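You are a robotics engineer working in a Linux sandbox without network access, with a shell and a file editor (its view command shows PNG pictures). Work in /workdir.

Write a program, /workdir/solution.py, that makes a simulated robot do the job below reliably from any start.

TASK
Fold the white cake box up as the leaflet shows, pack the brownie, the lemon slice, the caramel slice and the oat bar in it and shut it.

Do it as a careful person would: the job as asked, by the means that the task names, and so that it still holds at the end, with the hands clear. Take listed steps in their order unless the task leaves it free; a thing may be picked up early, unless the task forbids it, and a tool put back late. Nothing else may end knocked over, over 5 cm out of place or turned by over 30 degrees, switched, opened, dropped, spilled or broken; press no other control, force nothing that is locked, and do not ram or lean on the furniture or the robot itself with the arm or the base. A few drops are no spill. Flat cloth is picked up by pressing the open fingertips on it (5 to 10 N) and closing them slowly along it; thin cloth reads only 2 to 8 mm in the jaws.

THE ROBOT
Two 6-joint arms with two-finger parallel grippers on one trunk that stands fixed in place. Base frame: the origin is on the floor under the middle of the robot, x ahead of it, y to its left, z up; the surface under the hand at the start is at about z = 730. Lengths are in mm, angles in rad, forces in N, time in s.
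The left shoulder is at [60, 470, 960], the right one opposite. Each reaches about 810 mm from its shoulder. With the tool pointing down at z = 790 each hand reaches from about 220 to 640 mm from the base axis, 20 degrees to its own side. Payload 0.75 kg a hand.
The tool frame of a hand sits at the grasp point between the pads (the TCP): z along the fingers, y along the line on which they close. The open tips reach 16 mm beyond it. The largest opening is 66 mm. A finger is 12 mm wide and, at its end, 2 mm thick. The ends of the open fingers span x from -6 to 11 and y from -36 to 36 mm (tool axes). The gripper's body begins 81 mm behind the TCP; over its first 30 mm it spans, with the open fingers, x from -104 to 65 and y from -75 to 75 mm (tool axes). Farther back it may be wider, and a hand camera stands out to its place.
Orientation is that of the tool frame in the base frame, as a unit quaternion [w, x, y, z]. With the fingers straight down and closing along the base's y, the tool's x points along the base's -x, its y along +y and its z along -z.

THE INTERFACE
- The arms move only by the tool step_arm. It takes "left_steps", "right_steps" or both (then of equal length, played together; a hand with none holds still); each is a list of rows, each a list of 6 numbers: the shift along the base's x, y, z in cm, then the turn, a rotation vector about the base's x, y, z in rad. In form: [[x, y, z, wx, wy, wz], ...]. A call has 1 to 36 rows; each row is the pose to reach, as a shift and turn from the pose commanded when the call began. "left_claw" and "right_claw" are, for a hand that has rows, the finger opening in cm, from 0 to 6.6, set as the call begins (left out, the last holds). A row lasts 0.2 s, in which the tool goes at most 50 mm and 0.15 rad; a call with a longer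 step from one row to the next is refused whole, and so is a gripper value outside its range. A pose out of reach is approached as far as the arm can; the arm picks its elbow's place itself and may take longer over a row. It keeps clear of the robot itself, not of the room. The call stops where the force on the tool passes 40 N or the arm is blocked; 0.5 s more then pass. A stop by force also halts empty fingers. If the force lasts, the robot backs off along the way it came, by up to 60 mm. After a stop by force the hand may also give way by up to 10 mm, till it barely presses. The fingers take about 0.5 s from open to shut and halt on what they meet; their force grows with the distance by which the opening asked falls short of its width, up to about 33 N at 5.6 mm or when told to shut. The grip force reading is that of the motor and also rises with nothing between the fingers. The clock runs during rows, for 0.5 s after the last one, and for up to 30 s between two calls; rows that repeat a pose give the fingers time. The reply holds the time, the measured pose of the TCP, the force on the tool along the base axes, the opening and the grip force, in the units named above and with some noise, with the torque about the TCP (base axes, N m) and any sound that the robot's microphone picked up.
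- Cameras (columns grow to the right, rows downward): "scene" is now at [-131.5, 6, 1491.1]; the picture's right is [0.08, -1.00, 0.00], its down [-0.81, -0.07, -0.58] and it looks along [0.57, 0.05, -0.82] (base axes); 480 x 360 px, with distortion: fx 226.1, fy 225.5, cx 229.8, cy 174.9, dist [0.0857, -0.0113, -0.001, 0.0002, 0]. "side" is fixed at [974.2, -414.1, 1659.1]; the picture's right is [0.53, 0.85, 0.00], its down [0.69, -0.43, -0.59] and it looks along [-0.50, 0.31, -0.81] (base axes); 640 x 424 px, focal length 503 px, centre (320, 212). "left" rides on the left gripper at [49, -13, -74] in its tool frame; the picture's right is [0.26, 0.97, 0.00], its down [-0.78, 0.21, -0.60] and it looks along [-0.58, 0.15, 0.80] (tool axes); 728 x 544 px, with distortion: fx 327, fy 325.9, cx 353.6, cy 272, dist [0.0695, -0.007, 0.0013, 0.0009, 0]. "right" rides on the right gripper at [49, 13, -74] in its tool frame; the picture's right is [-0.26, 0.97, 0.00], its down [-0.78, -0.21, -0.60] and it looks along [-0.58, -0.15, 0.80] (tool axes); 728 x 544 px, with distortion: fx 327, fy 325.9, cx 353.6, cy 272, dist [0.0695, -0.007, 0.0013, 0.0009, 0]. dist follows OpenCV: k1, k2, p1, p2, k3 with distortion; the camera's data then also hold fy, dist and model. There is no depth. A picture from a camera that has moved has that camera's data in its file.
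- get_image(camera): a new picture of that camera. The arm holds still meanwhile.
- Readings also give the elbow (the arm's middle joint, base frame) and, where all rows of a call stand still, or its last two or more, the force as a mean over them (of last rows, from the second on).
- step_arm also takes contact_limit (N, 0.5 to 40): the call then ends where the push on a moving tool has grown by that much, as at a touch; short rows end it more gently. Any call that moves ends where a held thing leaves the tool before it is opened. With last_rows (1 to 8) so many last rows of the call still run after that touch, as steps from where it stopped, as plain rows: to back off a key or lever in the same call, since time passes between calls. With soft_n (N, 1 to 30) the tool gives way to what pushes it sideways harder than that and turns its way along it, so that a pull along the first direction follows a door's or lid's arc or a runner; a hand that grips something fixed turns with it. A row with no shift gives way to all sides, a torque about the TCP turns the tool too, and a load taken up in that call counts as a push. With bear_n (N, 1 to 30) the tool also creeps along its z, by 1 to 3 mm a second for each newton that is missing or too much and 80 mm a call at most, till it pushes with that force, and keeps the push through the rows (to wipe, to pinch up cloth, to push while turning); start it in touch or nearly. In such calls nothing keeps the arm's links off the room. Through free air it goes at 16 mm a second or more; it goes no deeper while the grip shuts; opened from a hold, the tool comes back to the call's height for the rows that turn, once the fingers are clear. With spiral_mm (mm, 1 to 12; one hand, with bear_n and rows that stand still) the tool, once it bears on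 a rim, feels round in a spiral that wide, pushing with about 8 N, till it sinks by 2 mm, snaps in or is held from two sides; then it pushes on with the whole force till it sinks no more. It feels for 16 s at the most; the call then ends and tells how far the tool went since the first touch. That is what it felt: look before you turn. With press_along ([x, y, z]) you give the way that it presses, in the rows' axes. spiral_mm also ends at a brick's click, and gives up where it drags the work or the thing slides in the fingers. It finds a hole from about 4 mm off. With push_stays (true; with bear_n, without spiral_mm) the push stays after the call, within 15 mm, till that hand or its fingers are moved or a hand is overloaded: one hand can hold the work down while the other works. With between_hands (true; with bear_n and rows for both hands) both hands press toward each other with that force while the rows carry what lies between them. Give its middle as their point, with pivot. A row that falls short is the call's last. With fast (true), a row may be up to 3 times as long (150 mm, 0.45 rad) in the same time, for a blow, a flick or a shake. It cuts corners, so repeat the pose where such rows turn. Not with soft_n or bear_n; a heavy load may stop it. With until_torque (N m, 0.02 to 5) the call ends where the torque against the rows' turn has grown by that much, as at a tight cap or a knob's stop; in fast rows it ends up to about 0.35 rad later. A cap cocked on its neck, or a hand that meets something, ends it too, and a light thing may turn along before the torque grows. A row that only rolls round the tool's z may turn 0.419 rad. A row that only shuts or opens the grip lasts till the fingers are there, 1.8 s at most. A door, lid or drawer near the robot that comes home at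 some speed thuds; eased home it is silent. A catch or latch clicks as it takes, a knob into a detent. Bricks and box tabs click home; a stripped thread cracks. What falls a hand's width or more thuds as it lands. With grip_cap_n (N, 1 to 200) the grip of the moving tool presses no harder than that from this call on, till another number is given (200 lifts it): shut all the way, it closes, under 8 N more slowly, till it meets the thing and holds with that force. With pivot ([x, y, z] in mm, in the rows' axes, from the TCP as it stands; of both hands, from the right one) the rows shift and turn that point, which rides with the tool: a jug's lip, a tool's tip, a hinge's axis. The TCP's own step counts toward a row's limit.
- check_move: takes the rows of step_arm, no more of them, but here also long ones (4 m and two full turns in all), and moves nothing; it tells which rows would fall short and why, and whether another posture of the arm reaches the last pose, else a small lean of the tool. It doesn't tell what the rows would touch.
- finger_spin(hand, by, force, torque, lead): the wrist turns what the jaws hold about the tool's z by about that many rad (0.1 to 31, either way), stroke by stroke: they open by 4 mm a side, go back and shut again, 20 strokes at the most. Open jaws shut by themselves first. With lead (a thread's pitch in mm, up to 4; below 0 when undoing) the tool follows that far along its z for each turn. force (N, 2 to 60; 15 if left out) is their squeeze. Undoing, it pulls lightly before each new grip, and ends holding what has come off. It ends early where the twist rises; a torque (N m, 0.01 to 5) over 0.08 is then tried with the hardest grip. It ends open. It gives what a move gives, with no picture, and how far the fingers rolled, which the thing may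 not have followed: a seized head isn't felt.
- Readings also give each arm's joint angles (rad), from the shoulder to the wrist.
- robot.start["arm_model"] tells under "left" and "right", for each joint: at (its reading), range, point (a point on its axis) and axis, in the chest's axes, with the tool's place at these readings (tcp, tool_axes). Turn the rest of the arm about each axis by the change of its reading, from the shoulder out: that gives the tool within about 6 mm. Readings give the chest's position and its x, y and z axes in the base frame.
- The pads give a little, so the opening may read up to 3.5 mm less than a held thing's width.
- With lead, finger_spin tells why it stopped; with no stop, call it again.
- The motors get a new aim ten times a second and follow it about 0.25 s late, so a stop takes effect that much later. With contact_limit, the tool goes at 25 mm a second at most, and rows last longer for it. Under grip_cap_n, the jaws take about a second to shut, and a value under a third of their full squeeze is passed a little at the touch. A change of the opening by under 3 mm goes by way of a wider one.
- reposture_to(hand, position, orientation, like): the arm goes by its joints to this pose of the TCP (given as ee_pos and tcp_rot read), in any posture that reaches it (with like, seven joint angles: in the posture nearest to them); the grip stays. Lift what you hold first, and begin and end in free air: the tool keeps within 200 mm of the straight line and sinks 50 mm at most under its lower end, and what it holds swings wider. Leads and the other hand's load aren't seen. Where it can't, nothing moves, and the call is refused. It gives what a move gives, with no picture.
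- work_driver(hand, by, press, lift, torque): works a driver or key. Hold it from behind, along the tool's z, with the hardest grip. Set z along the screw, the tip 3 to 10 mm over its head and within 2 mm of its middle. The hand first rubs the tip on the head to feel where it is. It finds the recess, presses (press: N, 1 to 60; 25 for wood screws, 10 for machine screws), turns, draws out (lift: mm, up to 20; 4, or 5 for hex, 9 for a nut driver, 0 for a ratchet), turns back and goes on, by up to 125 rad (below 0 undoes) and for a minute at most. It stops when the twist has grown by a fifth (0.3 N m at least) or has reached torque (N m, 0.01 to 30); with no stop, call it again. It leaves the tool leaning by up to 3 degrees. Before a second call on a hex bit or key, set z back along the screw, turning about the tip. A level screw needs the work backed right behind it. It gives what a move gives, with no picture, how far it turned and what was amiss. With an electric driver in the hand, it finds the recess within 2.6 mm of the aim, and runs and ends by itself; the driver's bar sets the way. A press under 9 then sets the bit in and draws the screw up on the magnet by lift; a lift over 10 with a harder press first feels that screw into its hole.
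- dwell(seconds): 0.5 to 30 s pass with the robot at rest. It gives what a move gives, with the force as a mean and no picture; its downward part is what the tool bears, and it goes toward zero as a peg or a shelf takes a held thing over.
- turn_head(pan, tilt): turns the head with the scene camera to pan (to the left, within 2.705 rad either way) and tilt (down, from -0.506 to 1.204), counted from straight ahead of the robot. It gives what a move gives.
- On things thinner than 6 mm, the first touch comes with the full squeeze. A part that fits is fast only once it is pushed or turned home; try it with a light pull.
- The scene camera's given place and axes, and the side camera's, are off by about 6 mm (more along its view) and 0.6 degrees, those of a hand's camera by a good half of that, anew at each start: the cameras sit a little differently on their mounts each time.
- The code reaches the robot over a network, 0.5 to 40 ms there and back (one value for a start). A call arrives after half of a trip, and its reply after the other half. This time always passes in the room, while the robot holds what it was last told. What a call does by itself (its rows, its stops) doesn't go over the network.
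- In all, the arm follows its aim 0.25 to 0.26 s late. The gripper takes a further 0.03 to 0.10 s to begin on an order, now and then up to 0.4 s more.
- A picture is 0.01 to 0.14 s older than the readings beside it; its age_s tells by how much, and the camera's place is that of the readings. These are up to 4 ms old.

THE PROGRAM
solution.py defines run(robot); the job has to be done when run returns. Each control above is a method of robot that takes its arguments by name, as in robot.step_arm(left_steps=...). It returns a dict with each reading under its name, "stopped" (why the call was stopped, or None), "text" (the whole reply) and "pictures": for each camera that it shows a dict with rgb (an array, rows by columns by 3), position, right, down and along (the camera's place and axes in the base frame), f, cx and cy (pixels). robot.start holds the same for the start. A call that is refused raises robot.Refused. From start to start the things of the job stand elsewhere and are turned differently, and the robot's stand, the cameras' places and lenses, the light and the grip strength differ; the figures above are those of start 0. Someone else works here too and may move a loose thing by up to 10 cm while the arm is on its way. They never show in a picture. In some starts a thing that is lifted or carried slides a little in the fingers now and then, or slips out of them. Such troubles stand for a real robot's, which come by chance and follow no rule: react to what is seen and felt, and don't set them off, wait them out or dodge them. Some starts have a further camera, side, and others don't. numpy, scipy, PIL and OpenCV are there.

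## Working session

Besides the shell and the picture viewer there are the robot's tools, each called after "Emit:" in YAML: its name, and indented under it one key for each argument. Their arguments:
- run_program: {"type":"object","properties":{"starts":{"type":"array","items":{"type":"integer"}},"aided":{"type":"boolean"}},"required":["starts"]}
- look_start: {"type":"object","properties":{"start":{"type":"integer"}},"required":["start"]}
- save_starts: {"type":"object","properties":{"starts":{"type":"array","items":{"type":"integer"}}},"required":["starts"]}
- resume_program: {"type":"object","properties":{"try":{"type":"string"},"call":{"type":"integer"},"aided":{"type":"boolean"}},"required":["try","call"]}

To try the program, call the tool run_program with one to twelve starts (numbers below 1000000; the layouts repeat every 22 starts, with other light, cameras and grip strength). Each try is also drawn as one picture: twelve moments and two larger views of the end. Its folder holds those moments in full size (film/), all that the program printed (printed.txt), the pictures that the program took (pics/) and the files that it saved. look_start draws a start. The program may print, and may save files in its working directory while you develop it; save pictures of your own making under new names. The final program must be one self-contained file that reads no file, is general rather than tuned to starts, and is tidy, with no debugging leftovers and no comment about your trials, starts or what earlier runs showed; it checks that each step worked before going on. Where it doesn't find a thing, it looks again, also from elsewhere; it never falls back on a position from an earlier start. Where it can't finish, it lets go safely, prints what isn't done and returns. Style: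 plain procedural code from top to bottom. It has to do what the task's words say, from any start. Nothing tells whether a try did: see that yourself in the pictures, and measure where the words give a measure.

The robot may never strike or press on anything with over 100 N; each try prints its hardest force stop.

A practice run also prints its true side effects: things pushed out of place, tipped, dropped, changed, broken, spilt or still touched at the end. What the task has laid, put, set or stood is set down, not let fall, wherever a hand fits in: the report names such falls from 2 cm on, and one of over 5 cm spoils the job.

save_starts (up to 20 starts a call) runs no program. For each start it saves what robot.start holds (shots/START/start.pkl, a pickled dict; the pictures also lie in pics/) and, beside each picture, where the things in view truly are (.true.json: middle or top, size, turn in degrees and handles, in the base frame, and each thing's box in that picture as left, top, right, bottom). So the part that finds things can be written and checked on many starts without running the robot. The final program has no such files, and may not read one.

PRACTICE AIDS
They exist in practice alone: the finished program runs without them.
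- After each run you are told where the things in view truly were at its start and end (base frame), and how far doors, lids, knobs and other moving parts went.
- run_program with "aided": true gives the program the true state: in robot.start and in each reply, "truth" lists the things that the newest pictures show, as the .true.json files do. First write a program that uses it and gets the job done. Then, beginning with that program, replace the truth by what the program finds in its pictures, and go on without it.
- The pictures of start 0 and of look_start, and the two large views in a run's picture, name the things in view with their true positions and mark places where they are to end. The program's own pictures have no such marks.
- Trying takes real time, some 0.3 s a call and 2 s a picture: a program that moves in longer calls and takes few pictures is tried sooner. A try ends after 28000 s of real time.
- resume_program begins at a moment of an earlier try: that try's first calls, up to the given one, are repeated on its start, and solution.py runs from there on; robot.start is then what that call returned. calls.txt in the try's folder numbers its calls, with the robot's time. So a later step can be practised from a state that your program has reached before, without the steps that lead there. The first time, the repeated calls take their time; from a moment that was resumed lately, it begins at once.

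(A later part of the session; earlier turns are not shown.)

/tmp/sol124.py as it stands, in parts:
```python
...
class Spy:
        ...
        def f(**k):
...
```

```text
truly, at the start (base frame, mm): white cake box middle [491.0, -210.0, 731.0], turned -171.0 degrees; brownie middle [571.0, 222.0, 746.0], turned 120.0 degrees; white cake box inside top [492.0, -212.0, 733.0], turned -171.0 degrees; lemon slice middle [510.0, 183.0, 744.0], turned 115.0 degrees; caramel slice middle [447.0, 148.0, 745.0], turned 113.0 degrees; oat bar middle [380.0, 122.0, 745.0], turned 119.0 degrees; small steel tray middle [477.0, 169.0, 735.0], turned 117.0 degrees; white cake box right front ear middle [348.0, -119.0, 731.0], turned to -0.0 degrees (shut 90.0, open 0.0); white cake box right side middle [366.0, -230.0, 731.0], turned to 0.0 degrees (shut 90.0, open 0.0); white cake box front wall middle [474.0, -99.0, 731.0], turned to -0.0 degrees (shut 90.0, open 0.0); white cake box wall top middle [469.0, -71.0, 731.0], turned to -0.0 degrees (shut 90.0, open 0.0); white cake box inner wall middle [464.0, -42.0, 731.0], turned to -0.0 degrees (shut 90.0, open 0.0); chimney biscuit middle [518.0, 378.0, 766.0], turned -90.0 degrees; white cake box right back ear middle [384.0, -340.0, 731.0], turned to 0.0 degrees (shut 90.0, open 0.0); forked tree biscuit middle [566.0, 378.0, 776.0], turned -90.0 degrees; white cake box back wall middle [509.0, -321.0, 731.0], turned to -0.0 degrees (shut 90.0, open 0.0)
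truly, at the end (base frame, mm): white cake box middle [386.0, -54.0, 731.0], turned -180.0 degrees; brownie middle [333.0, -9.0, 745.0], turned 92.0 degrees; white cake box inside top [386.0, -56.0, 733.0], turned -180.0 degrees; lemon slice middle [334.0, -96.0, 743.0], turned 90.0 degrees; caramel slice middle [388.0, -19.0, 744.0], turned 91.0 degrees; oat bar middle [440.0, -23.0, 744.0], turned 91.0 degrees; chimney biscuit middle [518.0, 378.0, 766.0], turned -90.0 degrees; fence biscuit middle [518.0, 463.0, 760.0], turned -90.0 degrees; forked tree biscuit middle [566.0, 378.0, 776.0], turned -90.0 degrees; snowman biscuit middle [566.0, 463.0, 775.0], turned -90.0 degrees; fence biscuit middle [518.0, 548.0, 760.0], turned -90.0 degrees; gingerbread man middle [566.0, 548.0, 774.0], turned -90.0 degrees; forked tree biscuit middle [614.0, 378.0, 776.0], turned -90.0 degrees; pointed tree biscuit middle [614.0, 463.0, 781.0], turned -90.0 degrees; white cake box back wall middle [386.0, -141.0, 757.0], turned to 89.8 degrees (shut 90.0, open 0.0); small biscuit holder middle [590.0, 463.0, 739.0], turned -90.0 degrees
truly, parts that move: white cake box right front ear turns from 90 (shut) to 0 (open) degrees: -0 at the start, -34.1 to 149.9 on the way, 89.6 at the end; white cake box right side turns from 90 (shut) to 0 (open) degrees: 0 at the start, 0 to 149.7 on the way, 89.5 at the end; white cake box front wall turns from 90 (shut) to 0 (open) degrees: -0 at the start, -0.2 to 90.6 on the way, 89.4 at the end; white cake box wall top turns from 90 (shut) to 0 (open) degrees: -0 at the start, -0.3 to 91.9 on the way, 91.2 at the end; white cake box inner wall turns from 90 (shut) to 0 (open) degrees: -0 at the start, -0 to 134 on the way, 88 at the end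; white cake box right back ear turns from 90 (shut) to 0 (open) degrees: 0 at the start, -34.6 to 150.6 on the way, 89.6 at the end; white cake box back wall turns from 90 (shut) to 0 (open) degrees: -0 at the start, -1.5 to 90.5 on the way, 89.8 at the end; white cake box right lid wing turns from 90 (shut) to 0 (open) degrees: 0 at the start, 0 to 161.1 on the way, 91 at the end
The box is folded, packed and shut.

start 1030: the program ran to its end; ended at 1272 s after 458 calls; force stops 0; side effects: none; picture: runs/189_start1030/film.png
truly, at the start (base frame, mm): white cake box middle [422.0, -206.0, 731.0], turned -174.0 degrees; brownie middle [382.0, 136.0, 746.0], turned -92.0 degrees; white cake box inside top [422.0, -207.0, 733.0], turned -174.0 degrees; lemon slice middle [454.0, 137.0, 744.0], turned -97.0 degrees; caramel slice middle [526.0, 133.0, 745.0], turned -99.0 degrees; oat bar middle [597.0, 120.0, 745.0], turned -93.0 degrees; white cake box right front ear middle [283.0, -108.0, 731.0], turned to -0.0 degrees (shut 90.0, open 0.0); white cake box right side middle [295.0, -220.0, 731.0], turned to 0.0 degrees (shut 90.0, open 0.0); white cake box front wall middle [410.0, -94.0, 731.0], turned to -0.0 degrees (shut 90.0, open 0.0); white cake box wall top middle [406.0, -65.0, 731.0], turned to -0.0 degrees (shut 90.0, open 0.0); white cake box inner wall middle [403.0, -37.0, 731.0], turned to -0.0 degrees (shut 90.0, open 0.0); white cake box right back ear middle [308.0, -331.0, 731.0], turned to 0.0 degrees (shut 90.0, open 0.0); white cake box back wall middle [434.0, -317.0, 731.0], turned to -0.0 degrees (shut 90.0, open 0.0); white cake box left front ear middle [536.0, -80.0, 731.0], turned to -0.0 degrees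 (shut 90.0, open 0.0); small steel tray middle [490.0, 131.0, 735.0], turned -95.0 degrees; white cake box left side middle [548.0, -192.0, 731.0], turned to 0.0 degrees (shut 90.0, open 0.0)
truly, at the end (base frame, mm): white cake box middle [380.0, -48.0, 731.0], turned 179.0 degrees; brownie middle [328.0, -1.0, 745.0], turned -90.0 degrees; white cake box inside top [380.0, -50.0, 733.0], turned 179.0 degrees; lemon slice middle [382.0, -86.0, 743.0], turned -90.0 degrees; caramel slice middle [383.0, -13.0, 744.0], turned -90.0 degrees; oat bar middle [327.0, -82.0, 744.0], turned -91.0 degrees; chimney biscuit middle [568.0, 378.0, 766.0], turned -90.0 degrees; fence biscuit middle [568.0, 463.0, 760.0], turned -90.0 degrees; forked tree biscuit middle [616.0, 378.0, 776.0], turned -90.0 degrees; snowman biscuit middle [616.0, 463.0, 775.0], turned -90.0 degrees; fence biscuit middle [568.0, 548.0, 760.0], turned -90.0 degrees; white cake box back wall middle [379.0, -135.0, 757.0], turned to 89.8 degrees (shut 90.0, open 0.0); white cake box left back ear middle [452.0, -132.0, 757.0], turned to 89.6 degrees (shut 90.0, open 0.0); white cake box right back ear middle [305.0, -131.0, 757.0], turned to 89.6 degrees (shut 90.0, open 0.0); gingerbread man middle [616.0, 548.0, 774.0], turned -90.0 degrees; forked tree biscuit middle [664.0, 378.0, 776.0], turned -90.0 degrees
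truly, parts that move: white cake box right front ear turns from 90 (shut) to 0 (open) degrees: -0 at the start, -31.4 to 151.5 on the way, 89.6 at the end; white cake box right side turns from 90 (shut) to 0 (open) degrees: 0 at the start, 0 to 149 on the way, 89.5 at the end; white cake box front wall turns from 90 (shut) to 0 (open) degrees: -0 at the start, -0.2 to 90.5 on the way, 89.4 at the end; white cake box wall top turns from 90 (shut) to 0 (open) degrees: -0 at the start, -0.4 to 93.8 on the way, 91.8 at the end; white cake box inner wall turns from 90 (shut) to 0 (open) degrees: -0 at the start, -0 to 135.2 on the way, 87.4 at the end; white cake box right back ear turns from 90 (shut) to 0 (open) degrees: 0 at the start, -31.8 to 148.7 on the way, 89.6 at the end; white cake box back wall turns from 90 (shut) to 0 (open) degrees: -0 at the start, -0.6 to 90.5 on the way, 89.8 at the end; white cake box left front ear turns from 90 (shut) to 0 (open) degrees: -0 at the start, -28.4 to 147.9 on the way, 89.6 at the end
The box is folded, packed and shut.

start 1031: the program ran to its end; ended at 1283 s after 449 calls; force stops 0; side effects: none; picture: runs/189_start1031/film.png
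truly, at the start (base frame, mm): white cake box middle [393.0, -79.0, 731.0], turned -157.0 degrees; brownie middle [345.0, 219.0, 746.0], turned -89.0 degrees; white cake box inside top [393.0, -80.0, 733.0], turned -157.0 degrees; lemon slice middle [418.0, 222.0, 744.0], turned -94.0 degrees; caramel slice middle [490.0, 221.0, 745.0], turned -96.0 degrees; oat bar middle [561.0, 211.0, 745.0], turned -90.0 degrees; white cake box right front ear middle [231.0, -26.0, 731.0], turned to -0.0 degrees (shut 90.0, open 0.0); white cake box right side middle [276.0, -129.0, 731.0], turned to 0.0 degrees (shut 90.0, open 0.0); small steel tray middle [454.0, 218.0, 735.0], turned -92.0 degrees; white cake box front wall middle [348.0, 24.0, 731.0], turned to -0.0 degrees (shut 90.0, open 0.0); white cake box wall top middle [337.0, 51.0, 731.0], turned to -0.0 degrees (shut 90.0, open 0.0); white cake box inner wall middle [325.0, 77.0, 731.0], turned to -0.0 degrees (shut 90.0, open 0.0); white cake box right back ear middle [320.0, -232.0, 731.0], turned to 0.0 degrees (shut 90.0, open 0.0); white cake box left front ear middle [464.0, 75.0, 731.0], turned to -0.0 degrees (shut 90.0, open 0.0); white cake box back wall middle [437.0, -182.0, 731.0], turned to -0.0 degrees (shut 90.0, open 0.0); white cake box left side middle [509.0, -28.0, 731.0], turned to 0.0 degrees (shut 90.0, open 0.0)
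truly, at the end (base frame, mm): white cake box middle [383.0, -44.0, 731.0], turned 179.0 degrees; brownie middle [438.0, -4.0, 745.0], turned -91.0 degrees; white cake box inside top [383.0, -45.0, 733.0], turned 179.0 degrees; lemon slice middle [383.0, -8.0, 743.0], turned -88.0 degrees; caramel slice middle [386.0, -85.0, 744.0], turned -91.0 degrees; oat bar middle [332.0, -13.0, 744.0], turned -92.0 degrees; chimney biscuit middle [518.0, 478.0, 766.0], turned -90.0 degrees; forked tree biscuit middle [566.0, 478.0, 776.0], turned -90.0 degrees; fence biscuit middle [518.0, 563.0, 760.0], turned -90.0 degrees; small steel tray middle [454.0, 218.0, 735.0], turned -92.0 degrees; snowman biscuit middle [566.0, 563.0, 775.0], turned -90.0 degrees; forked tree biscuit middle [614.0, 478.0, 776.0], turned -90.0 degrees; white cake box back wall middle [381.0, -131.0, 757.0], turned to 87.6 degrees (shut 90.0, open 0.0); white cake box left back ear middle [454.0, -129.0, 757.0], turned to 89.4 degrees (shut 90.0, open 0.0); white cake box right back ear middle [308.0, -126.0, 757.0], turned to 89.4 degrees (shut 90.0, open 0.0); pointed tree biscuit middle [614.0, 563.0, 781.0], turned -90.0 degrees
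truly, parts that move: white cake box right front ear turns from 90 (shut) to 0 (open) degrees: -0 at the start, -31.7 to 147.5 on the way, 89.6 at the end; white cake box right side turns from 90 (shut) to 0 (open) degrees: 0 at the start, 0 to 149.1 on the way, 89.6 at the end; white cake box front wall turns from 90 (shut) to 0 (open) degrees: -0 at the start, -0.2 to 90.6 on the way, 89.5 at the end; white cake box wall top turns from 90 (shut) to 0 (open) degrees: -0 at the start, -0.4 to 94.8 on the way, 92.5 at the end; white cake box inner wall turns from 90 (shut) to 0 (open) degrees: -0 at the start, -0 to 134.2 on the way, 86.7 at the end; white cake box right back ear turns from 90 (shut) to 0 (open) degrees: 0 at the start, -32.1 to 153.2 on the way, 89.4 at the end; white cake box left front ear turns from 90 (shut) to 0 (open) degrees: -0 at the start, -30.6 to 147.8 on the way, 89.6 at the end; white cake box back wall turns from 90 (shut) to 0 (open) degrees: -0 at the start, -1 to 90.5 on the way, 87.6 at the end
The box is folded, packed and shut.

start 1032: the program ran to its end; ended at 1287 s after 452 calls; force stops 0; side effects: none; picture: runs/189_start1032/film.png
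truly, at the start (base frame, mm): white cake box middle [418.0, -88.0, 731.0], turned 173.0 degrees; brownie middle [426.0, 234.0, 746.0], turned -83.0 degrees; white cake box inside top [418.0, -89.0, 733.0], turned 173.0 degrees; lemon slice middle [497.0, 246.0, 744.0], turned -88.0 degrees; caramel slice middle [569.0, 253.0, 745.0], turned -90.0 degrees; oat bar middle [641.0, 250.0, 745.0], turned -84.0 degrees; white cake box right side middle [292.0, -73.0, 731.0], turned to 0.0 degrees (shut 90.0, open 0.0); white cake box right front ear middle [305.0, 39.0, 731.0], turned to -0.0 degrees (shut 90.0, open 0.0); white cake box front wall middle [431.0, 24.0, 731.0], turned to -0.0 degrees (shut 90.0, open 0.0); chimney biscuit middle [518.0, 478.0, 766.0], turned -90.0 degrees; white cake box wall top middle [434.0, 53.0, 731.0], turned to -0.0 degrees (shut 90.0, open 0.0); white cake box right back ear middle [279.0, -184.0, 731.0], turned to 0.0 degrees (shut 90.0, open 0.0); white cake box back wall middle [405.0, -199.0, 731.0], turned to -0.0 degrees (shut 90.0, open 0.0); forked tree biscuit middle [566.0, 478.0, 776.0], turned -90.0 degrees; white cake box inner wall middle [437.0, 81.0, 731.0], turned to -0.0 degrees (shut 90.0, open 0.0); forked tree biscuit middle [614.0, 478.0, 776.0], turned -90.0 degrees
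truly, at the end (base frame, mm): white cake box middle [383.0, -42.0, 731.0], turned -180.0 degrees; brownie middle [437.0, 3.0, 745.0], turned -90.0 degrees; white cake box inside top [383.0, -44.0, 733.0], turned -180.0 degrees; lemon slice middle [386.0, -4.0, 743.0], turned -90.0 degrees; caramel slice middle [387.0, -82.0, 744.0], turned -90.0 degrees; oat bar middle [330.0, -14.0, 744.0], turned -90.0 degrees; chimney biscuit middle [518.0, 478.0, 766.0], turned -90.0 degrees; forked tree biscuit middle [566.0, 478.0, 776.0], turned -90.0 degrees; fence biscuit middle [518.0, 563.0, 760.0], turned -90.0 degrees; snowman biscuit middle [566.0, 563.0, 775.0], turned -90.0 degrees; forked tree biscuit middle [614.0, 478.0, 776.0], turned -90.0 degrees; white cake box back wall middle [383.0, -129.0, 757.0], turned to 89.8 degrees (shut 90.0, open 0.0); small steel tray middle [533.0, 245.0, 735.0], turned -86.0 degrees; white cake box right back ear middle [310.0, -126.0, 757.0], turned to 89.6 degrees (shut 90.0, open 0.0); white cake box left back ear middle [457.0, -125.0, 757.0], turned to 89.6 degrees (shut 90.0, open 0.0); pointed tree biscuit middle [614.0, 563.0, 781.0], turned -90.0 degrees
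truly, parts that move: white cake box right side turns from 90 (shut) to 0 (open) degrees: 0 at the start, 0 to 148.6 on the way, 89.5 at the end; white cake box right front ear turns from 90 (shut) to 0 (open) degrees: -0 at the start, -29.4 to 148.1 on the way, 89.6 at the end; white cake box front wall turns from 90 (shut) to 0 (open) degrees: -0 at the start, -0.1 to 90.5 on the way, 89.4 at the end; white cake box wall top turns from 90 (shut) to 0 (open) degrees: -0 at the start, -0.4 to 91.7 on the way, 89 at the end; white cake box right back ear turns from 90 (shut) to 0 (open) degrees: 0 at the start, -29.8 to 158 on the way, 89.6 at the end; white cake box back wall turns from 90 (shut) to 0 (open) degrees: -0 at the start, -1.3 to 90.5 on the way, 89.8 at the end; white cake box inner wall turns from 90 (shut) to 0 (open) degrees: -0 at the start, -0 to 134.5 on the way, 90.2 at the end; white cake box lid flap turns from 90 (shut) to 0 (open) degrees: 0 at the start, 0 to 112.2 on the way, 88 at the end
The box is folded, packed and shut.

start 1033: the program ran to its end; ended at 1270 s after 450 calls; force stops 0; side effects: none; picture: runs/189_start1033/film.png
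truly, at the start (base frame, mm): white cake box middle [482.0, -128.0, 731.0], turned -174.0 degrees; brownie middle [419.0, 217.0, 746.0], turned -69.0 degrees; white cake box inside top [482.0, -130.0, 733.0], turned -174.0 degrees; lemon slice middle [486.0, 246.0, 744.0], turned -74.0 degrees; caramel slice middle [554.0, 270.0, 745.0], turned -76.0 degrees; oat bar middle [624.0, 285.0, 745.0], turned -70.0 degrees; small steel tray middle [521.0, 254.0, 735.0], turned -72.0 degrees; white cake box inner wall middle [465.0, 40.0, 731.0], turned to -0.0 degrees (shut 90.0, open 0.0); white cake box right front ear middle [344.0, -29.0, 731.0], turned to -0.0 degrees (shut 90.0, open 0.0); white cake box right side middle [355.0, -141.0, 731.0], turned to 0.0 degrees (shut 90.0, open 0.0); white cake box wall top middle [468.0, 12.0, 731.0], turned to -0.0 degrees (shut 90.0, open 0.0); white cake box front wall middle [471.0, -17.0, 731.0], turned to -0.0 degrees (shut 90.0, open 0.0); white cake box right back ear middle [366.0, -252.0, 731.0], turned to 0.0 degrees (shut 90.0, open 0.0); chimney biscuit middle [568.0, 478.0, 766.0], turned -90.0 degrees; white cake box left front ear middle [597.0, -4.0, 731.0], turned to -0.0 degrees (shut 90.0, open 0.0); white cake box back wall middle [493.0, -240.0, 731.0], turned to -0.0 degrees (shut 90.0, open 0.0)
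truly, at the end (base frame, mm): white cake box middle [382.0, -43.0, 731.0], turned 180.0 degrees; brownie middle [329.0, -87.0, 745.0], turned -90.0 degrees; lemon slice middle [388.0, -6.0, 743.0], turned -90.0 degrees; caramel slice middle [388.0, -82.0, 744.0], turned -90.0 degrees; oat bar middle [331.0, -12.0, 744.0], turned -90.0 degrees; chimney biscuit middle [568.0, 478.0, 766.0], turned -90.0 degrees; forked tree biscuit middle [616.0, 478.0, 776.0], turned -90.0 degrees; small steel tray middle [521.0, 254.0, 735.0], turned -72.0 degrees; white cake box back wall middle [381.0, -130.0, 757.0], turned to 87.9 degrees (shut 90.0, open 0.0); fence biscuit middle [568.0, 563.0, 760.0], turned -90.0 degrees; white cake box left back ear middle [455.0, -127.0, 757.0], turned to 89.5 degrees (shut 90.0, open 0.0); white cake box right back ear middle [308.0, -126.0, 757.0], turned to 89.5 degrees (shut 90.0, open 0.0); snowman biscuit middle [616.0, 563.0, 775.0], turned -90.0 degrees; forked tree biscuit middle [664.0, 478.0, 776.0], turned -90.0 degrees; fence biscuit middle [568.0, 648.0, 760.0], turned -90.0 degrees; white cake box lid middle [382.0, -50.0, 780.0], turned to 94.0 degrees (shut 90.0, open 0.0)
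truly, parts that move: white cake box inner wall turns from 90 (shut) to 0 (open) degrees: -0 at the start, -0 to 135.5 on the way, 86.5 at the end; white cake box right front ear turns from 90 (shut) to 0 (open) degrees: -0 at the start, -32.7 to 152.5 on the way, 89.6 at the end; white cake box right side turns from 90 (shut) to 0 (open) degrees: 0 at the start, 0 to 149.4 on the way, 89.6 at the end; white cake box wall top turns from 90 (shut) to 0 (open) degrees: -0 at the start, -0.3 to 95 on the way, 92.7 at the end; white cake box front wall turns from 90 (shut) to 0 (open) degrees: -0 at the start, -0.2 to 90.5 on the way, 89.5 at the end; white cake box right back ear turns from 90 (shut) to 0 (open) degrees: 0 at the start, -33.2 to 150.5 on the way, 89.5 at the end; white cake box left front ear turns from 90 (shut) to 0 (open) degrees: -0 at the start, -28.5 to 149.4 on the way, 89.6 at the end; white cake box back wall turns from 90 (shut) to 0 (open) degrees: -0 at the start, -1.6 to 90.5 on the way, 87.9 at the end
The box is folded, packed and shut.
```

```bash
cd /workdir && cat > dev/ends.py <<'E'
import sys,glob,cv2,numpy as np
from PIL import Image
ims=[]
for d in sorted(glob.glob(f'runs/{sys.argv[1]}_*')):
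    F=sorted(glob.glob(d+'/pics/*_left.png'),key=lambda f:int(f.split('/')[-1].split('_')[0]))
    a=np.array(Image.open(F[-1]).convert('RGB')).astype(float)[::-1,::-1];a=np.clip(a*235/np.percentile(a,99.5),0,255).astype(np.uint8)
    a=cv2.resize(a,(440,329),interpolation=cv2.INTER_AREA);cv2.putText(a,d[9:],(4,16),0,.55,(255,255,0),2);ims.append(a)
while len(ims)%4: ims.append(ims[0]*0)
Image.fromarray(np.vstack([np.hstack(ims[i:i+4]) for i in range(0,len(ims),4)])).save('/tmp/a.png')
E
python3 dev/ends.py 189
```

```text
(no output)
```

View /tmp/a.png

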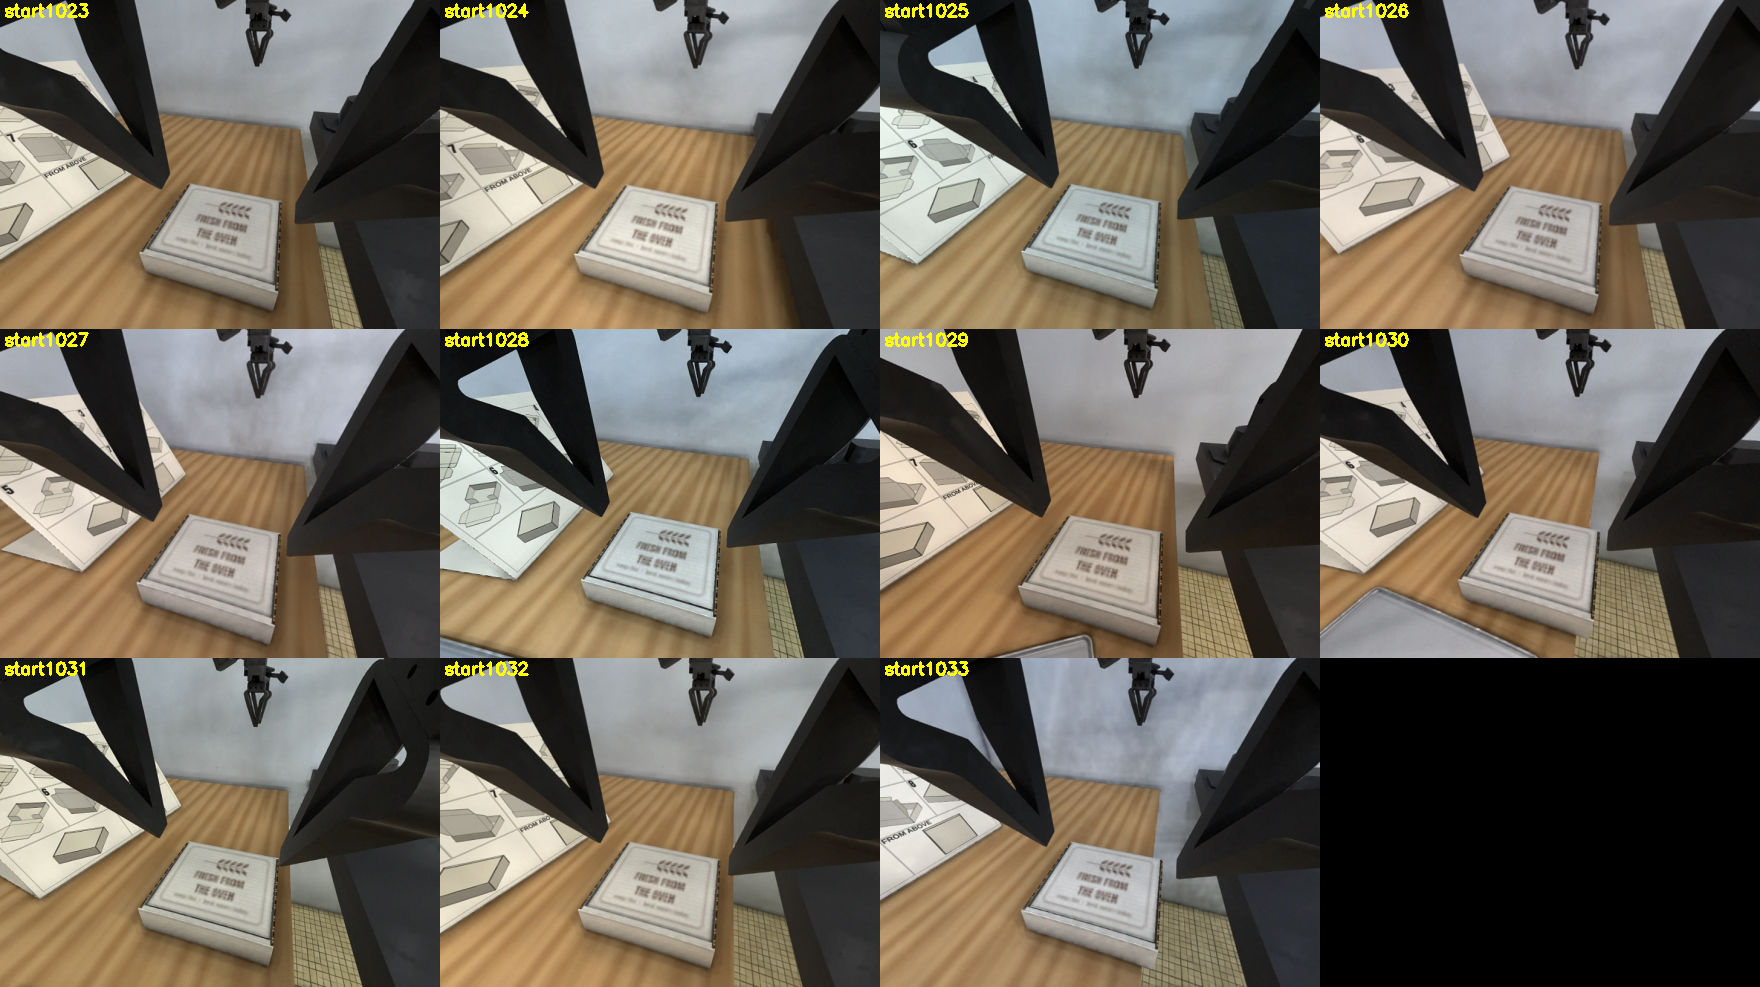

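View /workdir/runs/189_start1027/film.png

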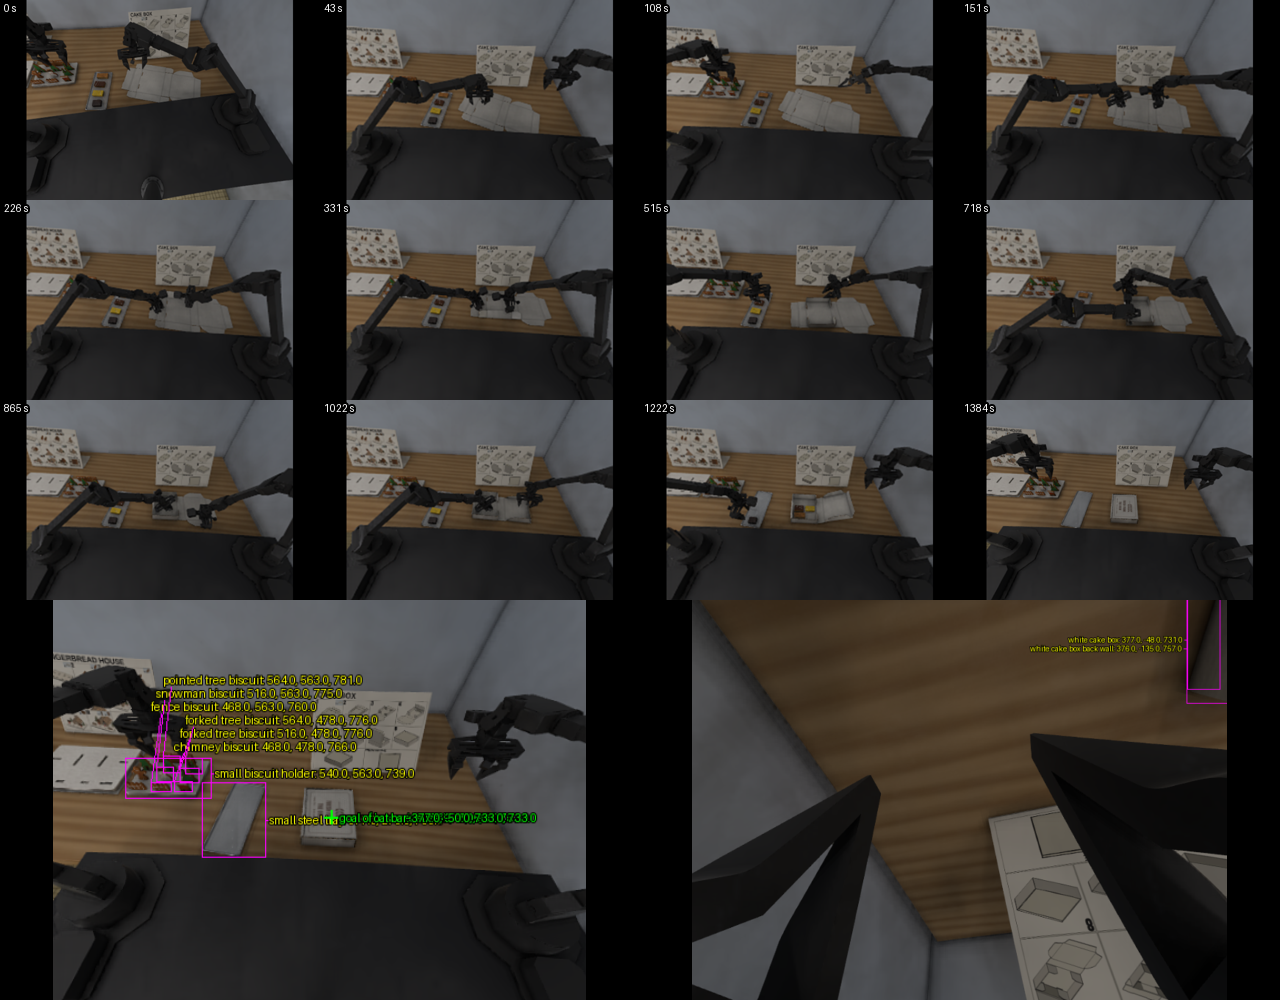

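Emit:
run_program:
  starts: [1034,1035,1036,1037,1038,1039,1040,1041,1042,1043,1044]

```text
start 1034: the program ran to its end; ended at 1281 s after 448 calls; force stops 0; side effects: none; picture: runs/190_start1034/film.png
truly, at the start (base frame, mm): white cake box middle [459.0, -157.0, 731.0], turned 156.0 degrees; brownie middle [427.0, 280.0, 746.0], turned -99.0 degrees; white cake box inside top [458.0, -159.0, 733.0], turned 156.0 degrees; lemon slice middle [499.0, 271.0, 744.0], turned -104.0 degrees; caramel slice middle [569.0, 258.0, 745.0], turned -106.0 degrees; oat bar middle [638.0, 237.0, 745.0], turned -100.0 degrees; white cake box right side middle [343.0, -105.0, 731.0], turned to 0.0 degrees (shut 90.0, open 0.0); white cake box right front ear middle [389.0, -3.0, 731.0], turned to -0.0 degrees (shut 90.0, open 0.0); white cake box right back ear middle [297.0, -207.0, 731.0], turned to 0.0 degrees (shut 90.0, open 0.0); white cake box front wall middle [505.0, -55.0, 731.0], turned to -0.0 degrees (shut 90.0, open 0.0); white cake box wall top middle [517.0, -28.0, 731.0], turned to -0.0 degrees (shut 90.0, open 0.0); white cake box inner wall middle [528.0, -3.0, 731.0], turned to -0.0 degrees (shut 90.0, open 0.0); white cake box back wall middle [413.0, -260.0, 731.0], turned to -0.0 degrees (shut 90.0, open 0.0); small steel tray middle [533.0, 261.0, 735.0], turned -102.0 degrees; white cake box right lid wing middle [261.0, -313.0, 731.0], turned to 0.0 degrees (shut 90.0, open 0.0); white cake box left side middle [575.0, -209.0, 731.0], turned to 0.0 degrees (shut 90.0, open 0.0)
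truly, at the end (base frame, mm): white cake box middle [380.0, -42.0, 731.0], turned -180.0 degrees; brownie middle [433.0, -2.0, 745.0], turned -92.0 degrees; white cake box inside top [380.0, -44.0, 733.0], turned -180.0 degrees; lemon slice middle [381.0, -83.0, 743.0], turned -90.0 degrees; caramel slice middle [380.0, -7.0, 744.0], turned -88.0 degrees; oat bar middle [325.0, -14.0, 744.0], turned -89.0 degrees; chimney biscuit middle [518.0, 428.0, 766.0], turned -90.0 degrees; forked tree biscuit middle [566.0, 428.0, 776.0], turned -90.0 degrees; fence biscuit middle [518.0, 513.0, 760.0], turned -90.0 degrees; snowman biscuit middle [566.0, 513.0, 775.0], turned -90.0 degrees; forked tree biscuit middle [614.0, 428.0, 776.0], turned -90.0 degrees; white cake box back wall middle [380.0, -129.0, 757.0], turned to 90.0 degrees (shut 90.0, open 0.0); fence biscuit middle [518.0, 598.0, 760.0], turned -90.0 degrees; small steel tray middle [533.0, 261.0, 735.0], turned -102.0 degrees; pointed tree biscuit middle [614.0, 513.0, 781.0], turned -90.0 degrees; white cake box left back ear middle [453.0, -125.0, 757.0], turned to 89.6 degrees (shut 90.0, open 0.0)
truly, parts that move: white cake box right side turns from 90 (shut) to 0 (open) degrees: 0 at the start, 0 to 148.4 on the way, 89.4 at the end; white cake box right front ear turns from 90 (shut) to 0 (open) degrees: -0 at the start, -28.5 to 147.3 on the way, 89.6 at the end; white cake box right back ear turns from 90 (shut) to 0 (open) degrees: 0 at the start, -28.9 to 153.1 on the way, 89.6 at the end; white cake box front wall turns from 90 (shut) to 0 (open) degrees: -0 at the start, -0.4 to 90.6 on the way, 89.4 at the end; white cake box wall top turns from 90 (shut) to 0 (open) degrees: -0 at the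 start, -1 to 91.3 on the way, 89.6 at the end; white cake box inner wall turns from 90 (shut) to 0 (open) degrees: -0 at the start, -0 to 132.7 on the way, 89.6 at the end; white cake box back wall turns from 90 (shut) to 0 (open) degrees: -0 at the start, -1 to 90.5 on the way, 90 at the end; white cake box right lid wing turns from 90 (shut) to 0 (open) degrees: 0 at the start, 0 to 161.4 on the way, 90.9 at the end
The box is folded, packed and shut.

start 1035: the program ran to its end; ended at 1321 s after 466 calls; force stops 0; side effects: none; picture: runs/190_start1035/film.png
truly, at the start (base frame, mm): white cake box middle [436.0, -12.0, 731.0], turned -164.0 degrees; brownie middle [588.0, 304.0, 746.0], turned 105.0 degrees; white cake box inside top [436.0, -13.0, 733.0], turned -164.0 degrees; lemon slice middle [519.0, 283.0, 744.0], turned 100.0 degrees; caramel slice middle [448.0, 266.0, 745.0], turned 98.0 degrees; oat bar middle [377.0, 258.0, 745.0], turned 104.0 degrees; white cake box right side middle [313.0, -46.0, 731.0], turned to 0.0 degrees (shut 90.0, open 0.0); white cake box right front ear middle [283.0, 63.0, 731.0], turned to -0.0 degrees (shut 90.0, open 0.0); chimney biscuit middle [518.0, 478.0, 766.0], turned -90.0 degrees; white cake box front wall middle [406.0, 97.0, 731.0], turned to -0.0 degrees (shut 90.0, open 0.0); white cake box right back ear middle [343.0, -153.0, 731.0], turned to 0.0 degrees (shut 90.0, open 0.0); white cake box wall top middle [398.0, 124.0, 731.0], turned to -0.0 degrees (shut 90.0, open 0.0); forked tree biscuit middle [566.0, 478.0, 776.0], turned -90.0 degrees; white cake box inner wall middle [390.0, 152.0, 731.0], turned to -0.0 degrees (shut 90.0, open 0.0); fence biscuit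 middle [518.0, 563.0, 760.0], turned -90.0 degrees; small steel tray middle [483.0, 278.0, 735.0], turned 102.0 degrees
truly, at the end (base frame, mm): white cake box middle [383.0, -48.0, 731.0], turned 180.0 degrees; brownie middle [333.0, -7.0, 745.0], turned 90.0 degrees; white cake box inside top [383.0, -50.0, 733.0], turned 180.0 degrees; lemon slice middle [329.0, -85.0, 743.0], turned 90.0 degrees; caramel slice middle [384.0, -87.0, 744.0], turned 90.0 degrees; oat bar middle [438.0, -17.0, 744.0], turned 90.0 degrees; chimney biscuit middle [518.0, 478.0, 766.0], turned -90.0 degrees; forked tree biscuit middle [566.0, 478.0, 776.0], turned -90.0 degrees; small steel tray middle [483.0, 278.0, 735.0], turned 102.0 degrees; fence biscuit middle [518.0, 563.0, 760.0], turned -90.0 degrees; snowman biscuit middle [566.0, 563.0, 775.0], turned -90.0 degrees; forked tree biscuit middle [614.0, 478.0, 776.0], turned -90.0 degrees; white cake box back wall middle [382.0, -135.0, 757.0], turned to 90.0 degrees (shut 90.0, open 0.0); white cake box left back ear middle [455.0, -132.0, 757.0], turned to 89.6 degrees (shut 90.0, open 0.0); white cake box right back ear middle [309.0, -131.0, 757.0], turned to 89.6 degrees (shut 90.0, open 0.0); pointed tree biscuit middle [614.0, 563.0, 781.0], turned -90.0 degrees
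truly, parts that move: white cake box right side turns from 90 (shut) to 0 (open) degrees: 0 at the start, 0 to 148.6 on the way, 89.4 at the end; white cake box right front ear turns from 90 (shut) to 0 (open) degrees: -0 at the start, -29.6 to 148.3 on the way, 89.6 at the end; white cake box front wall turns from 90 (shut) to 0 (open) degrees: -0 at the start, -0.2 to 90.6 on the way, 89.4 at the end; white cake box right back ear turns from 90 (shut) to 0 (open) degrees: 0 at the start, -30 to 146.2 on the way, 89.6 at the end; white cake box wall top turns from 90 (shut) to 0 (open) degrees: -0 at the start, -0.6 to 90.5 on the way, 89 at the end; white cake box inner wall turns from 90 (shut) to 0 (open) degrees: -0 at the start, -0 to 131.6 on the way, 90.2 at the end; white cake box back wall turns from 90 (shut) to 0 (open) degrees: -0 at the start, -1.2 to 90.5 on the way, 90 at the end; white cake box right lid wing turns from 90 (shut) to 0 (open) degrees: 0 at the start, 0 to 155.4 on the way, 90.6 at the end
The box is folded, packed and shut.

start 1036: the program ran to its end; ended at 1222 s after 432 calls; force stops 0; side effects: none; picture: runs/190_start1036/film.png
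truly, at the start (base frame, mm): white cake box middle [279.0, -75.0, 731.0], turned 172.0 degrees; brownie middle [284.0, 217.0, 746.0], turned -106.0 degrees; white cake box inside top [279.0, -76.0, 733.0], turned 172.0 degrees; lemon slice middle [354.0, 201.0, 744.0], turned -111.0 degrees; caramel slice middle [423.0, 180.0, 745.0], turned -113.0 degrees; oat bar middle [489.0, 151.0, 745.0], turned -107.0 degrees; chimney biscuit middle [418.0, 428.0, 766.0], turned -90.0 degrees; forked tree biscuit middle [466.0, 428.0, 776.0], turned -90.0 degrees; forked tree biscuit middle [514.0, 428.0, 776.0], turned -90.0 degrees; snowman biscuit middle [466.0, 513.0, 775.0], turned -90.0 degrees; pointed tree biscuit middle [514.0, 513.0, 781.0], turned -90.0 degrees; fence biscuit middle [418.0, 513.0, 760.0], turned -90.0 degrees; ridge biscuit middle [562.0, 513.0, 766.0], turned -90.0 degrees; small steel tray middle [387.0, 187.0, 735.0], turned -109.0 degrees; small biscuit holder middle [490.0, 513.0, 739.0], turned -90.0 degrees; white cake box front wall middle [294.0, 37.0, 731.0], turned to -0.0 degrees (shut 90.0, open 0.0)
truly, at the end (base frame, mm): white cake box middle [377.0, -52.0, 731.0], turned 179.0 degrees; brownie middle [431.0, -8.0, 745.0], turned -91.0 degrees; white cake box inside top [377.0, -53.0, 733.0], turned 179.0 degrees; lemon slice middle [379.0, -89.0, 743.0], turned -91.0 degrees; caramel slice middle [377.0, -15.0, 744.0], turned -90.0 degrees; oat bar middle [325.0, -19.0, 744.0], turned -91.0 degrees; chimney biscuit middle [418.0, 428.0, 766.0], turned -90.0 degrees; forked tree biscuit middle [466.0, 428.0, 776.0], turned -90.0 degrees; forked tree biscuit middle [514.0, 428.0, 776.0], turned -90.0 degrees; snowman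 biscuit middle [466.0, 513.0, 775.0], turned -90.0 degrees; fence biscuit middle [418.0, 513.0, 760.0], turned -90.0 degrees; pointed tree biscuit middle [514.0, 513.0, 781.0], turned -90.0 degrees; small biscuit holder middle [490.0, 513.0, 739.0], turned -90.0 degrees; gingerbread man middle [466.0, 598.0, 774.0], turned -90.0 degrees; ridge biscuit middle [562.0, 513.0, 766.0], turned -90.0 degrees; fence biscuit middle [418.0, 598.0, 760.0], turned -90.0 degrees
truly, parts that move: white cake box front wall turns from 90 (shut) to 0 (open) degrees: -0 at the start, -0.1 to 90.5 on the way, 89.4 at the end; white cake box left lid wing turns from 90 (shut) to 0 (open) degrees: 0 at the start, 0 to 172 on the way, 89.5 at the end; white cake box lid flap turns from 90 (shut) to 0 (open) degrees: 0 at the start, 0 to 115.1 on the way, 88.6 at the end; white cake box inner wall turns from 90 (shut) to 0 (open) degrees: -0 at the start, -0 to 134.8 on the way, 89.1 at the end; white cake box wall top turns from 90 (shut) to 0 (open) degrees: -0 at the start, -0.5 to 91.8 on the way, 90.1 at the end; white cake box left front ear turns from 90 (shut) to 0 (open) degrees: -0 at the start, -29.6 to 149.5 on the way, 89.6 at the end; white cake box left side turns from 90 (shut) to 0 (open) degrees: 0 at the start, 0 to 148.7 on the way, 89.4 at the end; white cake box right side turns from 90 (shut) to 0 (open) degrees: 0 at the start, 0 to 148.3 on the way, 89.4 at the end
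The box is folded, packed and shut.

start 1037: the program ran to its end; ended at 1281 s after 454 calls; force stops 0; side effects: none; picture: runs/190_start1037/film.png
truly, at the start (base frame, mm): white cake box middle [353.0, -83.0, 731.0], turned 158.0 degrees; brownie middle [730.0, 280.0, 746.0], turned 89.0 degrees; white cake box inside top [353.0, -84.0, 733.0], turned 158.0 degrees; lemon slice middle [657.0, 278.0, 744.0], turned 84.0 degrees; caramel slice middle [585.0, 281.0, 745.0], turned 82.0 degrees; oat bar middle [514.0, 293.0, 745.0], turned 88.0 degrees; chimney biscuit middle [468.0, 478.0, 766.0], turned -90.0 degrees; forked tree biscuit middle [516.0, 478.0, 776.0], turned -90.0 degrees; forked tree biscuit middle [564.0, 478.0, 776.0], turned -90.0 degrees; fence biscuit middle [468.0, 563.0, 760.0], turned -90.0 degrees; snowman biscuit middle [516.0, 563.0, 775.0], turned -90.0 degrees; white cake box front wall middle [394.0, 22.0, 731.0], turned to -0.0 degrees (shut 90.0, open 0.0); white cake box wall top middle [405.0, 49.0, 731.0], turned to -0.0 degrees (shut 90.0, open 0.0); white cake box inner wall middle [415.0, 75.0, 731.0], turned to -0.0 degrees (shut 90.0, open 0.0); white cake box right front ear middle [276.0, 68.0, 731.0], turned to -0.0 degrees (shut 90.0, open 0.0); pointed tree biscuit middle [564.0, 563.0, 781.0], turned -90.0 degrees
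truly, at the end (base frame, mm): white cake box middle [380.0, -41.0, 731.0], turned 180.0 degrees; brownie middle [385.0, -96.0, 745.0], turned 0.0 degrees; white cake box inside top [380.0, -43.0, 733.0], turned 180.0 degrees; lemon slice middle [329.0, -5.0, 743.0], turned 90.0 degrees; caramel slice middle [382.0, -6.0, 744.0], turned 90.0 degrees; oat bar middle [435.0, -12.0, 744.0], turned 90.0 degrees; chimney biscuit middle [468.0, 478.0, 766.0], turned -90.0 degrees; forked tree biscuit middle [516.0, 478.0, 776.0], turned -90.0 degrees; fence biscuit middle [468.0, 563.0, 760.0], turned -90.0 degrees; forked tree biscuit middle [564.0, 478.0, 776.0], turned -90.0 degrees; snowman biscuit middle [516.0, 563.0, 775.0], turned -90.0 degrees; pointed tree biscuit middle [564.0, 563.0, 781.0], turned -90.0 degrees; white cake box back wall middle [380.0, -128.0, 757.0], turned to 90.0 degrees (shut 90.0, open 0.0); small biscuit holder middle [540.0, 563.0, 739.0], turned -90.0 degrees; white cake box left back ear middle [453.0, -125.0, 757.0], turned to 89.6 degrees (shut 90.0, open 0.0); white cake box right back ear middle [307.0, -124.0, 757.0], turned to 89.6 degrees (shut 90.0, open 0.0)
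truly, parts that move: white cake box front wall turns from 90 (shut) to 0 (open) degrees: -0 at the start, -0.3 to 90.6 on the way, 89.4 at the end; white cake box wall top turns from 90 (shut) to 0 (open) degrees: -0 at the start, -0.5 to 91.3 on the way, 89.5 at the end; white cake box inner wall turns from 90 (shut) to 0 (open) degrees: -0 at the start, -0 to 134.3 on the way, 89.8 at the end; white cake box right front ear turns from 90 (shut) to 0 (open) degrees: -0 at the start, -27.8 to 148.9 on the way, 89.6 at the end; white cake box right side turns from 90 (shut) to 0 (open) degrees: 0 at the start, 0 to 148.1 on the way, 89.4 at the end; white cake box left lid wing turns from 90 (shut) to 0 (open) degrees: 0 at the start, 0 to 168.6 on the way, 90 at the end; white cake box lid flap turns from 90 (shut) to 0 (open) degrees: 0 at the start, 0 to 116.9 on the way, 88.1 at the end; white cake box lid turns from 90 (shut) to 0 (open) degrees: -0 at the start, -2 to 92.1 on the way, 92.1 at the end
The box is folded, packed and shut.

start 1038: the program ran to its end; ended at 1291 s after 462 calls; force stops 0; side effects: none; picture: runs/190_start1038/film.png
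truly, at the start (base frame, mm): white cake box middle [439.0, -146.0, 731.0], turned -169.0 degrees; brownie middle [649.0, 217.0, 746.0], turned 89.0 degrees; white cake box inside top [439.0, -148.0, 733.0], turned -169.0 degrees; lemon slice middle [577.0, 215.0, 744.0], turned 84.0 degrees; caramel slice middle [505.0, 218.0, 745.0], turned 82.0 degrees; oat bar middle [433.0, 231.0, 745.0], turned 88.0 degrees; chimney biscuit middle [518.0, 428.0, 766.0], turned -90.0 degrees; small steel tray middle [541.0, 221.0, 735.0], turned 86.0 degrees; white cake box right front ear middle [293.0, -59.0, 731.0], turned to -0.0 degrees (shut 90.0, open 0.0); forked tree biscuit middle [566.0, 428.0, 776.0], turned -90.0 degrees; white cake box right side middle [314.0, -169.0, 731.0], turned to 0.0 degrees (shut 90.0, open 0.0); forked tree biscuit middle [614.0, 428.0, 776.0], turned -90.0 degrees; white cake box front wall middle [418.0, -36.0, 731.0], turned to -0.0 degrees (shut 90.0, open 0.0); white cake box wall top middle [413.0, -7.0, 731.0], turned to -0.0 degrees (shut 90.0, open 0.0); fence biscuit middle [518.0, 513.0, 760.0], turned -90.0 degrees; white cake box inner wall middle [408.0, 21.0, 731.0], turned to -0.0 degrees (shut 90.0, open 0.0)
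truly, at the end (base frame, mm): white cake box middle [375.0, -45.0, 731.0], turned 179.0 degrees; brownie middle [322.0, -3.0, 745.0], turned 90.0 degrees; white cake box inside top [375.0, -47.0, 733.0], turned 179.0 degrees; lemon slice middle [322.0, -87.0, 743.0], turned 90.0 degrees; caramel slice middle [378.0, -14.0, 744.0], turned 90.0 degrees; oat bar middle [430.0, -19.0, 744.0], turned 90.0 degrees; chimney biscuit middle [518.0, 428.0, 766.0], turned -90.0 degrees; forked tree biscuit middle [566.0, 428.0, 776.0], turned -90.0 degrees; fence biscuit middle [518.0, 513.0, 760.0], turned -90.0 degrees; snowman biscuit middle [566.0, 513.0, 775.0], turned -90.0 degrees; forked tree biscuit middle [614.0, 428.0, 776.0], turned -90.0 degrees; white cake box back wall middle [374.0, -132.0, 757.0], turned to 89.9 degrees (shut 90.0, open 0.0); fence biscuit middle [518.0, 598.0, 760.0], turned -90.0 degrees; pointed tree biscuit middle [614.0, 513.0, 781.0], turned -90.0 degrees; white cake box left back ear middle [447.0, -130.0, 757.0], turned to 89.6 degrees (shut 90.0, open 0.0); white cake box right back ear middle [301.0, -128.0, 757.0], turned to 89.6 degrees (shut 90.0, open 0.0)
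truly, parts that move: white cake box right front ear turns from 90 (shut) to 0 (open) degrees: -0 at the start, -33.5 to 149.2 on the way, 89.6 at the end; white cake box right side turns from 90 (shut) to 0 (open) degrees: 0 at the start, 0 to 149.6 on the way, 89.4 at the end; white cake box front wall turns from 90 (shut) to 0 (open) degrees: -0 at the start, -0.2 to 90.5 on the way, 89.4 at the end; white cake box wall top turns from 90 (shut) to 0 (open) degrees: -0 at the start, -0.3 to 91.5 on the way, 89.6 at the end; white cake box inner wall turns from 90 (shut) to 0 (open) degrees: -0 at the start, -0 to 134 on the way, 89.6 at the end; white cake box right lid wing turns from 90 (shut) to 0 (open) degrees: 0 at the start, 0 to 163.2 on the way, 90.8 at the end; white cake box lid turns from 90 (shut) to 0 (open) degrees: 0 at the start, -1.9 to 91.9 on the way, 91.9 at the end; white cake box right back ear turns from 90 (shut) to 0 (open) degrees: 0 at the start, -33.9 to 149.7 on the way, 89.6 at the end
The box is folded, packed and shut.

start 1039: the program ran to its end; ended at 1302 s after 458 calls; force stops 0; side effects: none; picture: runs/190_start1039/film.png
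truly, at the start (base frame, mm): white cake box middle [353.0, -62.0, 731.0], turned 163.0 degrees; brownie middle [521.0, 229.0, 746.0], turned 60.0 degrees; white cake box inside top [353.0, -63.0, 733.0], turned 163.0 degrees; lemon slice middle [457.0, 262.0, 744.0], turned 55.0 degrees; caramel slice middle [395.0, 299.0, 745.0], turned 53.0 degrees; oat bar middle [338.0, 344.0, 745.0], turned 59.0 degrees; white cake box front wall middle [387.0, 45.0, 731.0], turned to -0.0 degrees (shut 90.0, open 0.0); white cake box wall top middle [396.0, 73.0, 731.0], turned to -0.0 degrees (shut 90.0, open 0.0); white cake box right side middle [232.0, -23.0, 731.0], turned to 0.0 degrees (shut 90.0, open 0.0); white cake box back wall middle [320.0, -169.0, 731.0], turned to -0.0 degrees (shut 90.0, open 0.0); chimney biscuit middle [418.0, 478.0, 766.0], turned -90.0 degrees; white cake box left side middle [475.0, -100.0, 731.0], turned to 0.0 degrees (shut 90.0, open 0.0); white cake box right front ear middle [266.0, 84.0, 731.0], turned to -0.0 degrees (shut 90.0, open 0.0); white cake box inner wall middle [404.0, 100.0, 731.0], turned to -0.0 degrees (shut 90.0, open 0.0); small steel tray middle [428.0, 284.0, 735.0], turned 57.0 degrees; forked tree biscuit middle [466.0, 478.0, 776.0], turned -90.0 degrees
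truly, at the end (base frame, mm): white cake box middle [380.0, -44.0, 731.0], turned 180.0 degrees; brownie middle [330.0, -1.0, 745.0], turned -90.0 degrees; white cake box inside top [380.0, -45.0, 733.0], turned 180.0 degrees; lemon slice middle [330.0, -83.0, 743.0], turned -90.0 degrees; caramel slice middle [384.0, -6.0, 744.0], turned -89.0 degrees; oat bar middle [436.0, -12.0, 744.0], turned -92.0 degrees; chimney biscuit middle [418.0, 478.0, 766.0], turned -90.0 degrees; forked tree biscuit middle [466.0, 478.0, 776.0], turned -90.0 degrees; forked tree biscuit middle [514.0, 478.0, 776.0], turned -90.0 degrees; snowman biscuit middle [466.0, 563.0, 775.0], turned -90.0 degrees; fence biscuit middle [418.0, 563.0, 760.0], turned -90.0 degrees; small steel tray middle [428.0, 284.0, 735.0], turned 57.0 degrees; pointed tree biscuit middle [514.0, 563.0, 781.0], turned -90.0 degrees; small biscuit holder middle [490.0, 563.0, 739.0], turned -90.0 degrees; ridge biscuit middle [562.0, 563.0, 766.0], turned -90.0 degrees; white cake box back wall middle [380.0, -131.0, 757.0], turned to 89.0 degrees (shut 90.0, open 0.0)
truly, parts that move: white cake box front wall turns from 90 (shut) to 0 (open) degrees: -0 at the start, -0.2 to 90.6 on the way, 89.4 at the end; white cake box wall top turns from 90 (shut) to 0 (open) degrees: -0 at the start, -0.3 to 90.8 on the way, 88.6 at the end; white cake box right side turns from 90 (shut) to 0 (open) degrees: 0 at the start, 0 to 148.5 on the way, 89.5 at the end; white cake box back wall turns from 90 (shut) to 0 (open) degrees: -0 at the start, -1.5 to 90.5 on the way, 89 at the end; white cake box left side turns from 90 (shut) to 0 (open) degrees: 0 at the start, 0 to 149.7 on the way, 89.5 at the end; white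 cake box right front ear turns from 90 (shut) to 0 (open) degrees: -0 at the start, -29.1 to 148.2 on the way, 89.6 at the end; white cake box inner wall turns from 90 (shut) to 0 (open) degrees: -0 at the start, -0 to 133.3 on the way, 90.6 at the end; white cake box left lid wing turns from 90 (shut) to 0 (open) degrees: 0 at the start, 0 to 171.8 on the way, 90.8 at the end
The box is folded, packed and shut.

start 1040: the program ran to its end; ended at 1242 s after 449 calls; force stops 0; side effects: none; picture: runs/190_start1040/film.png
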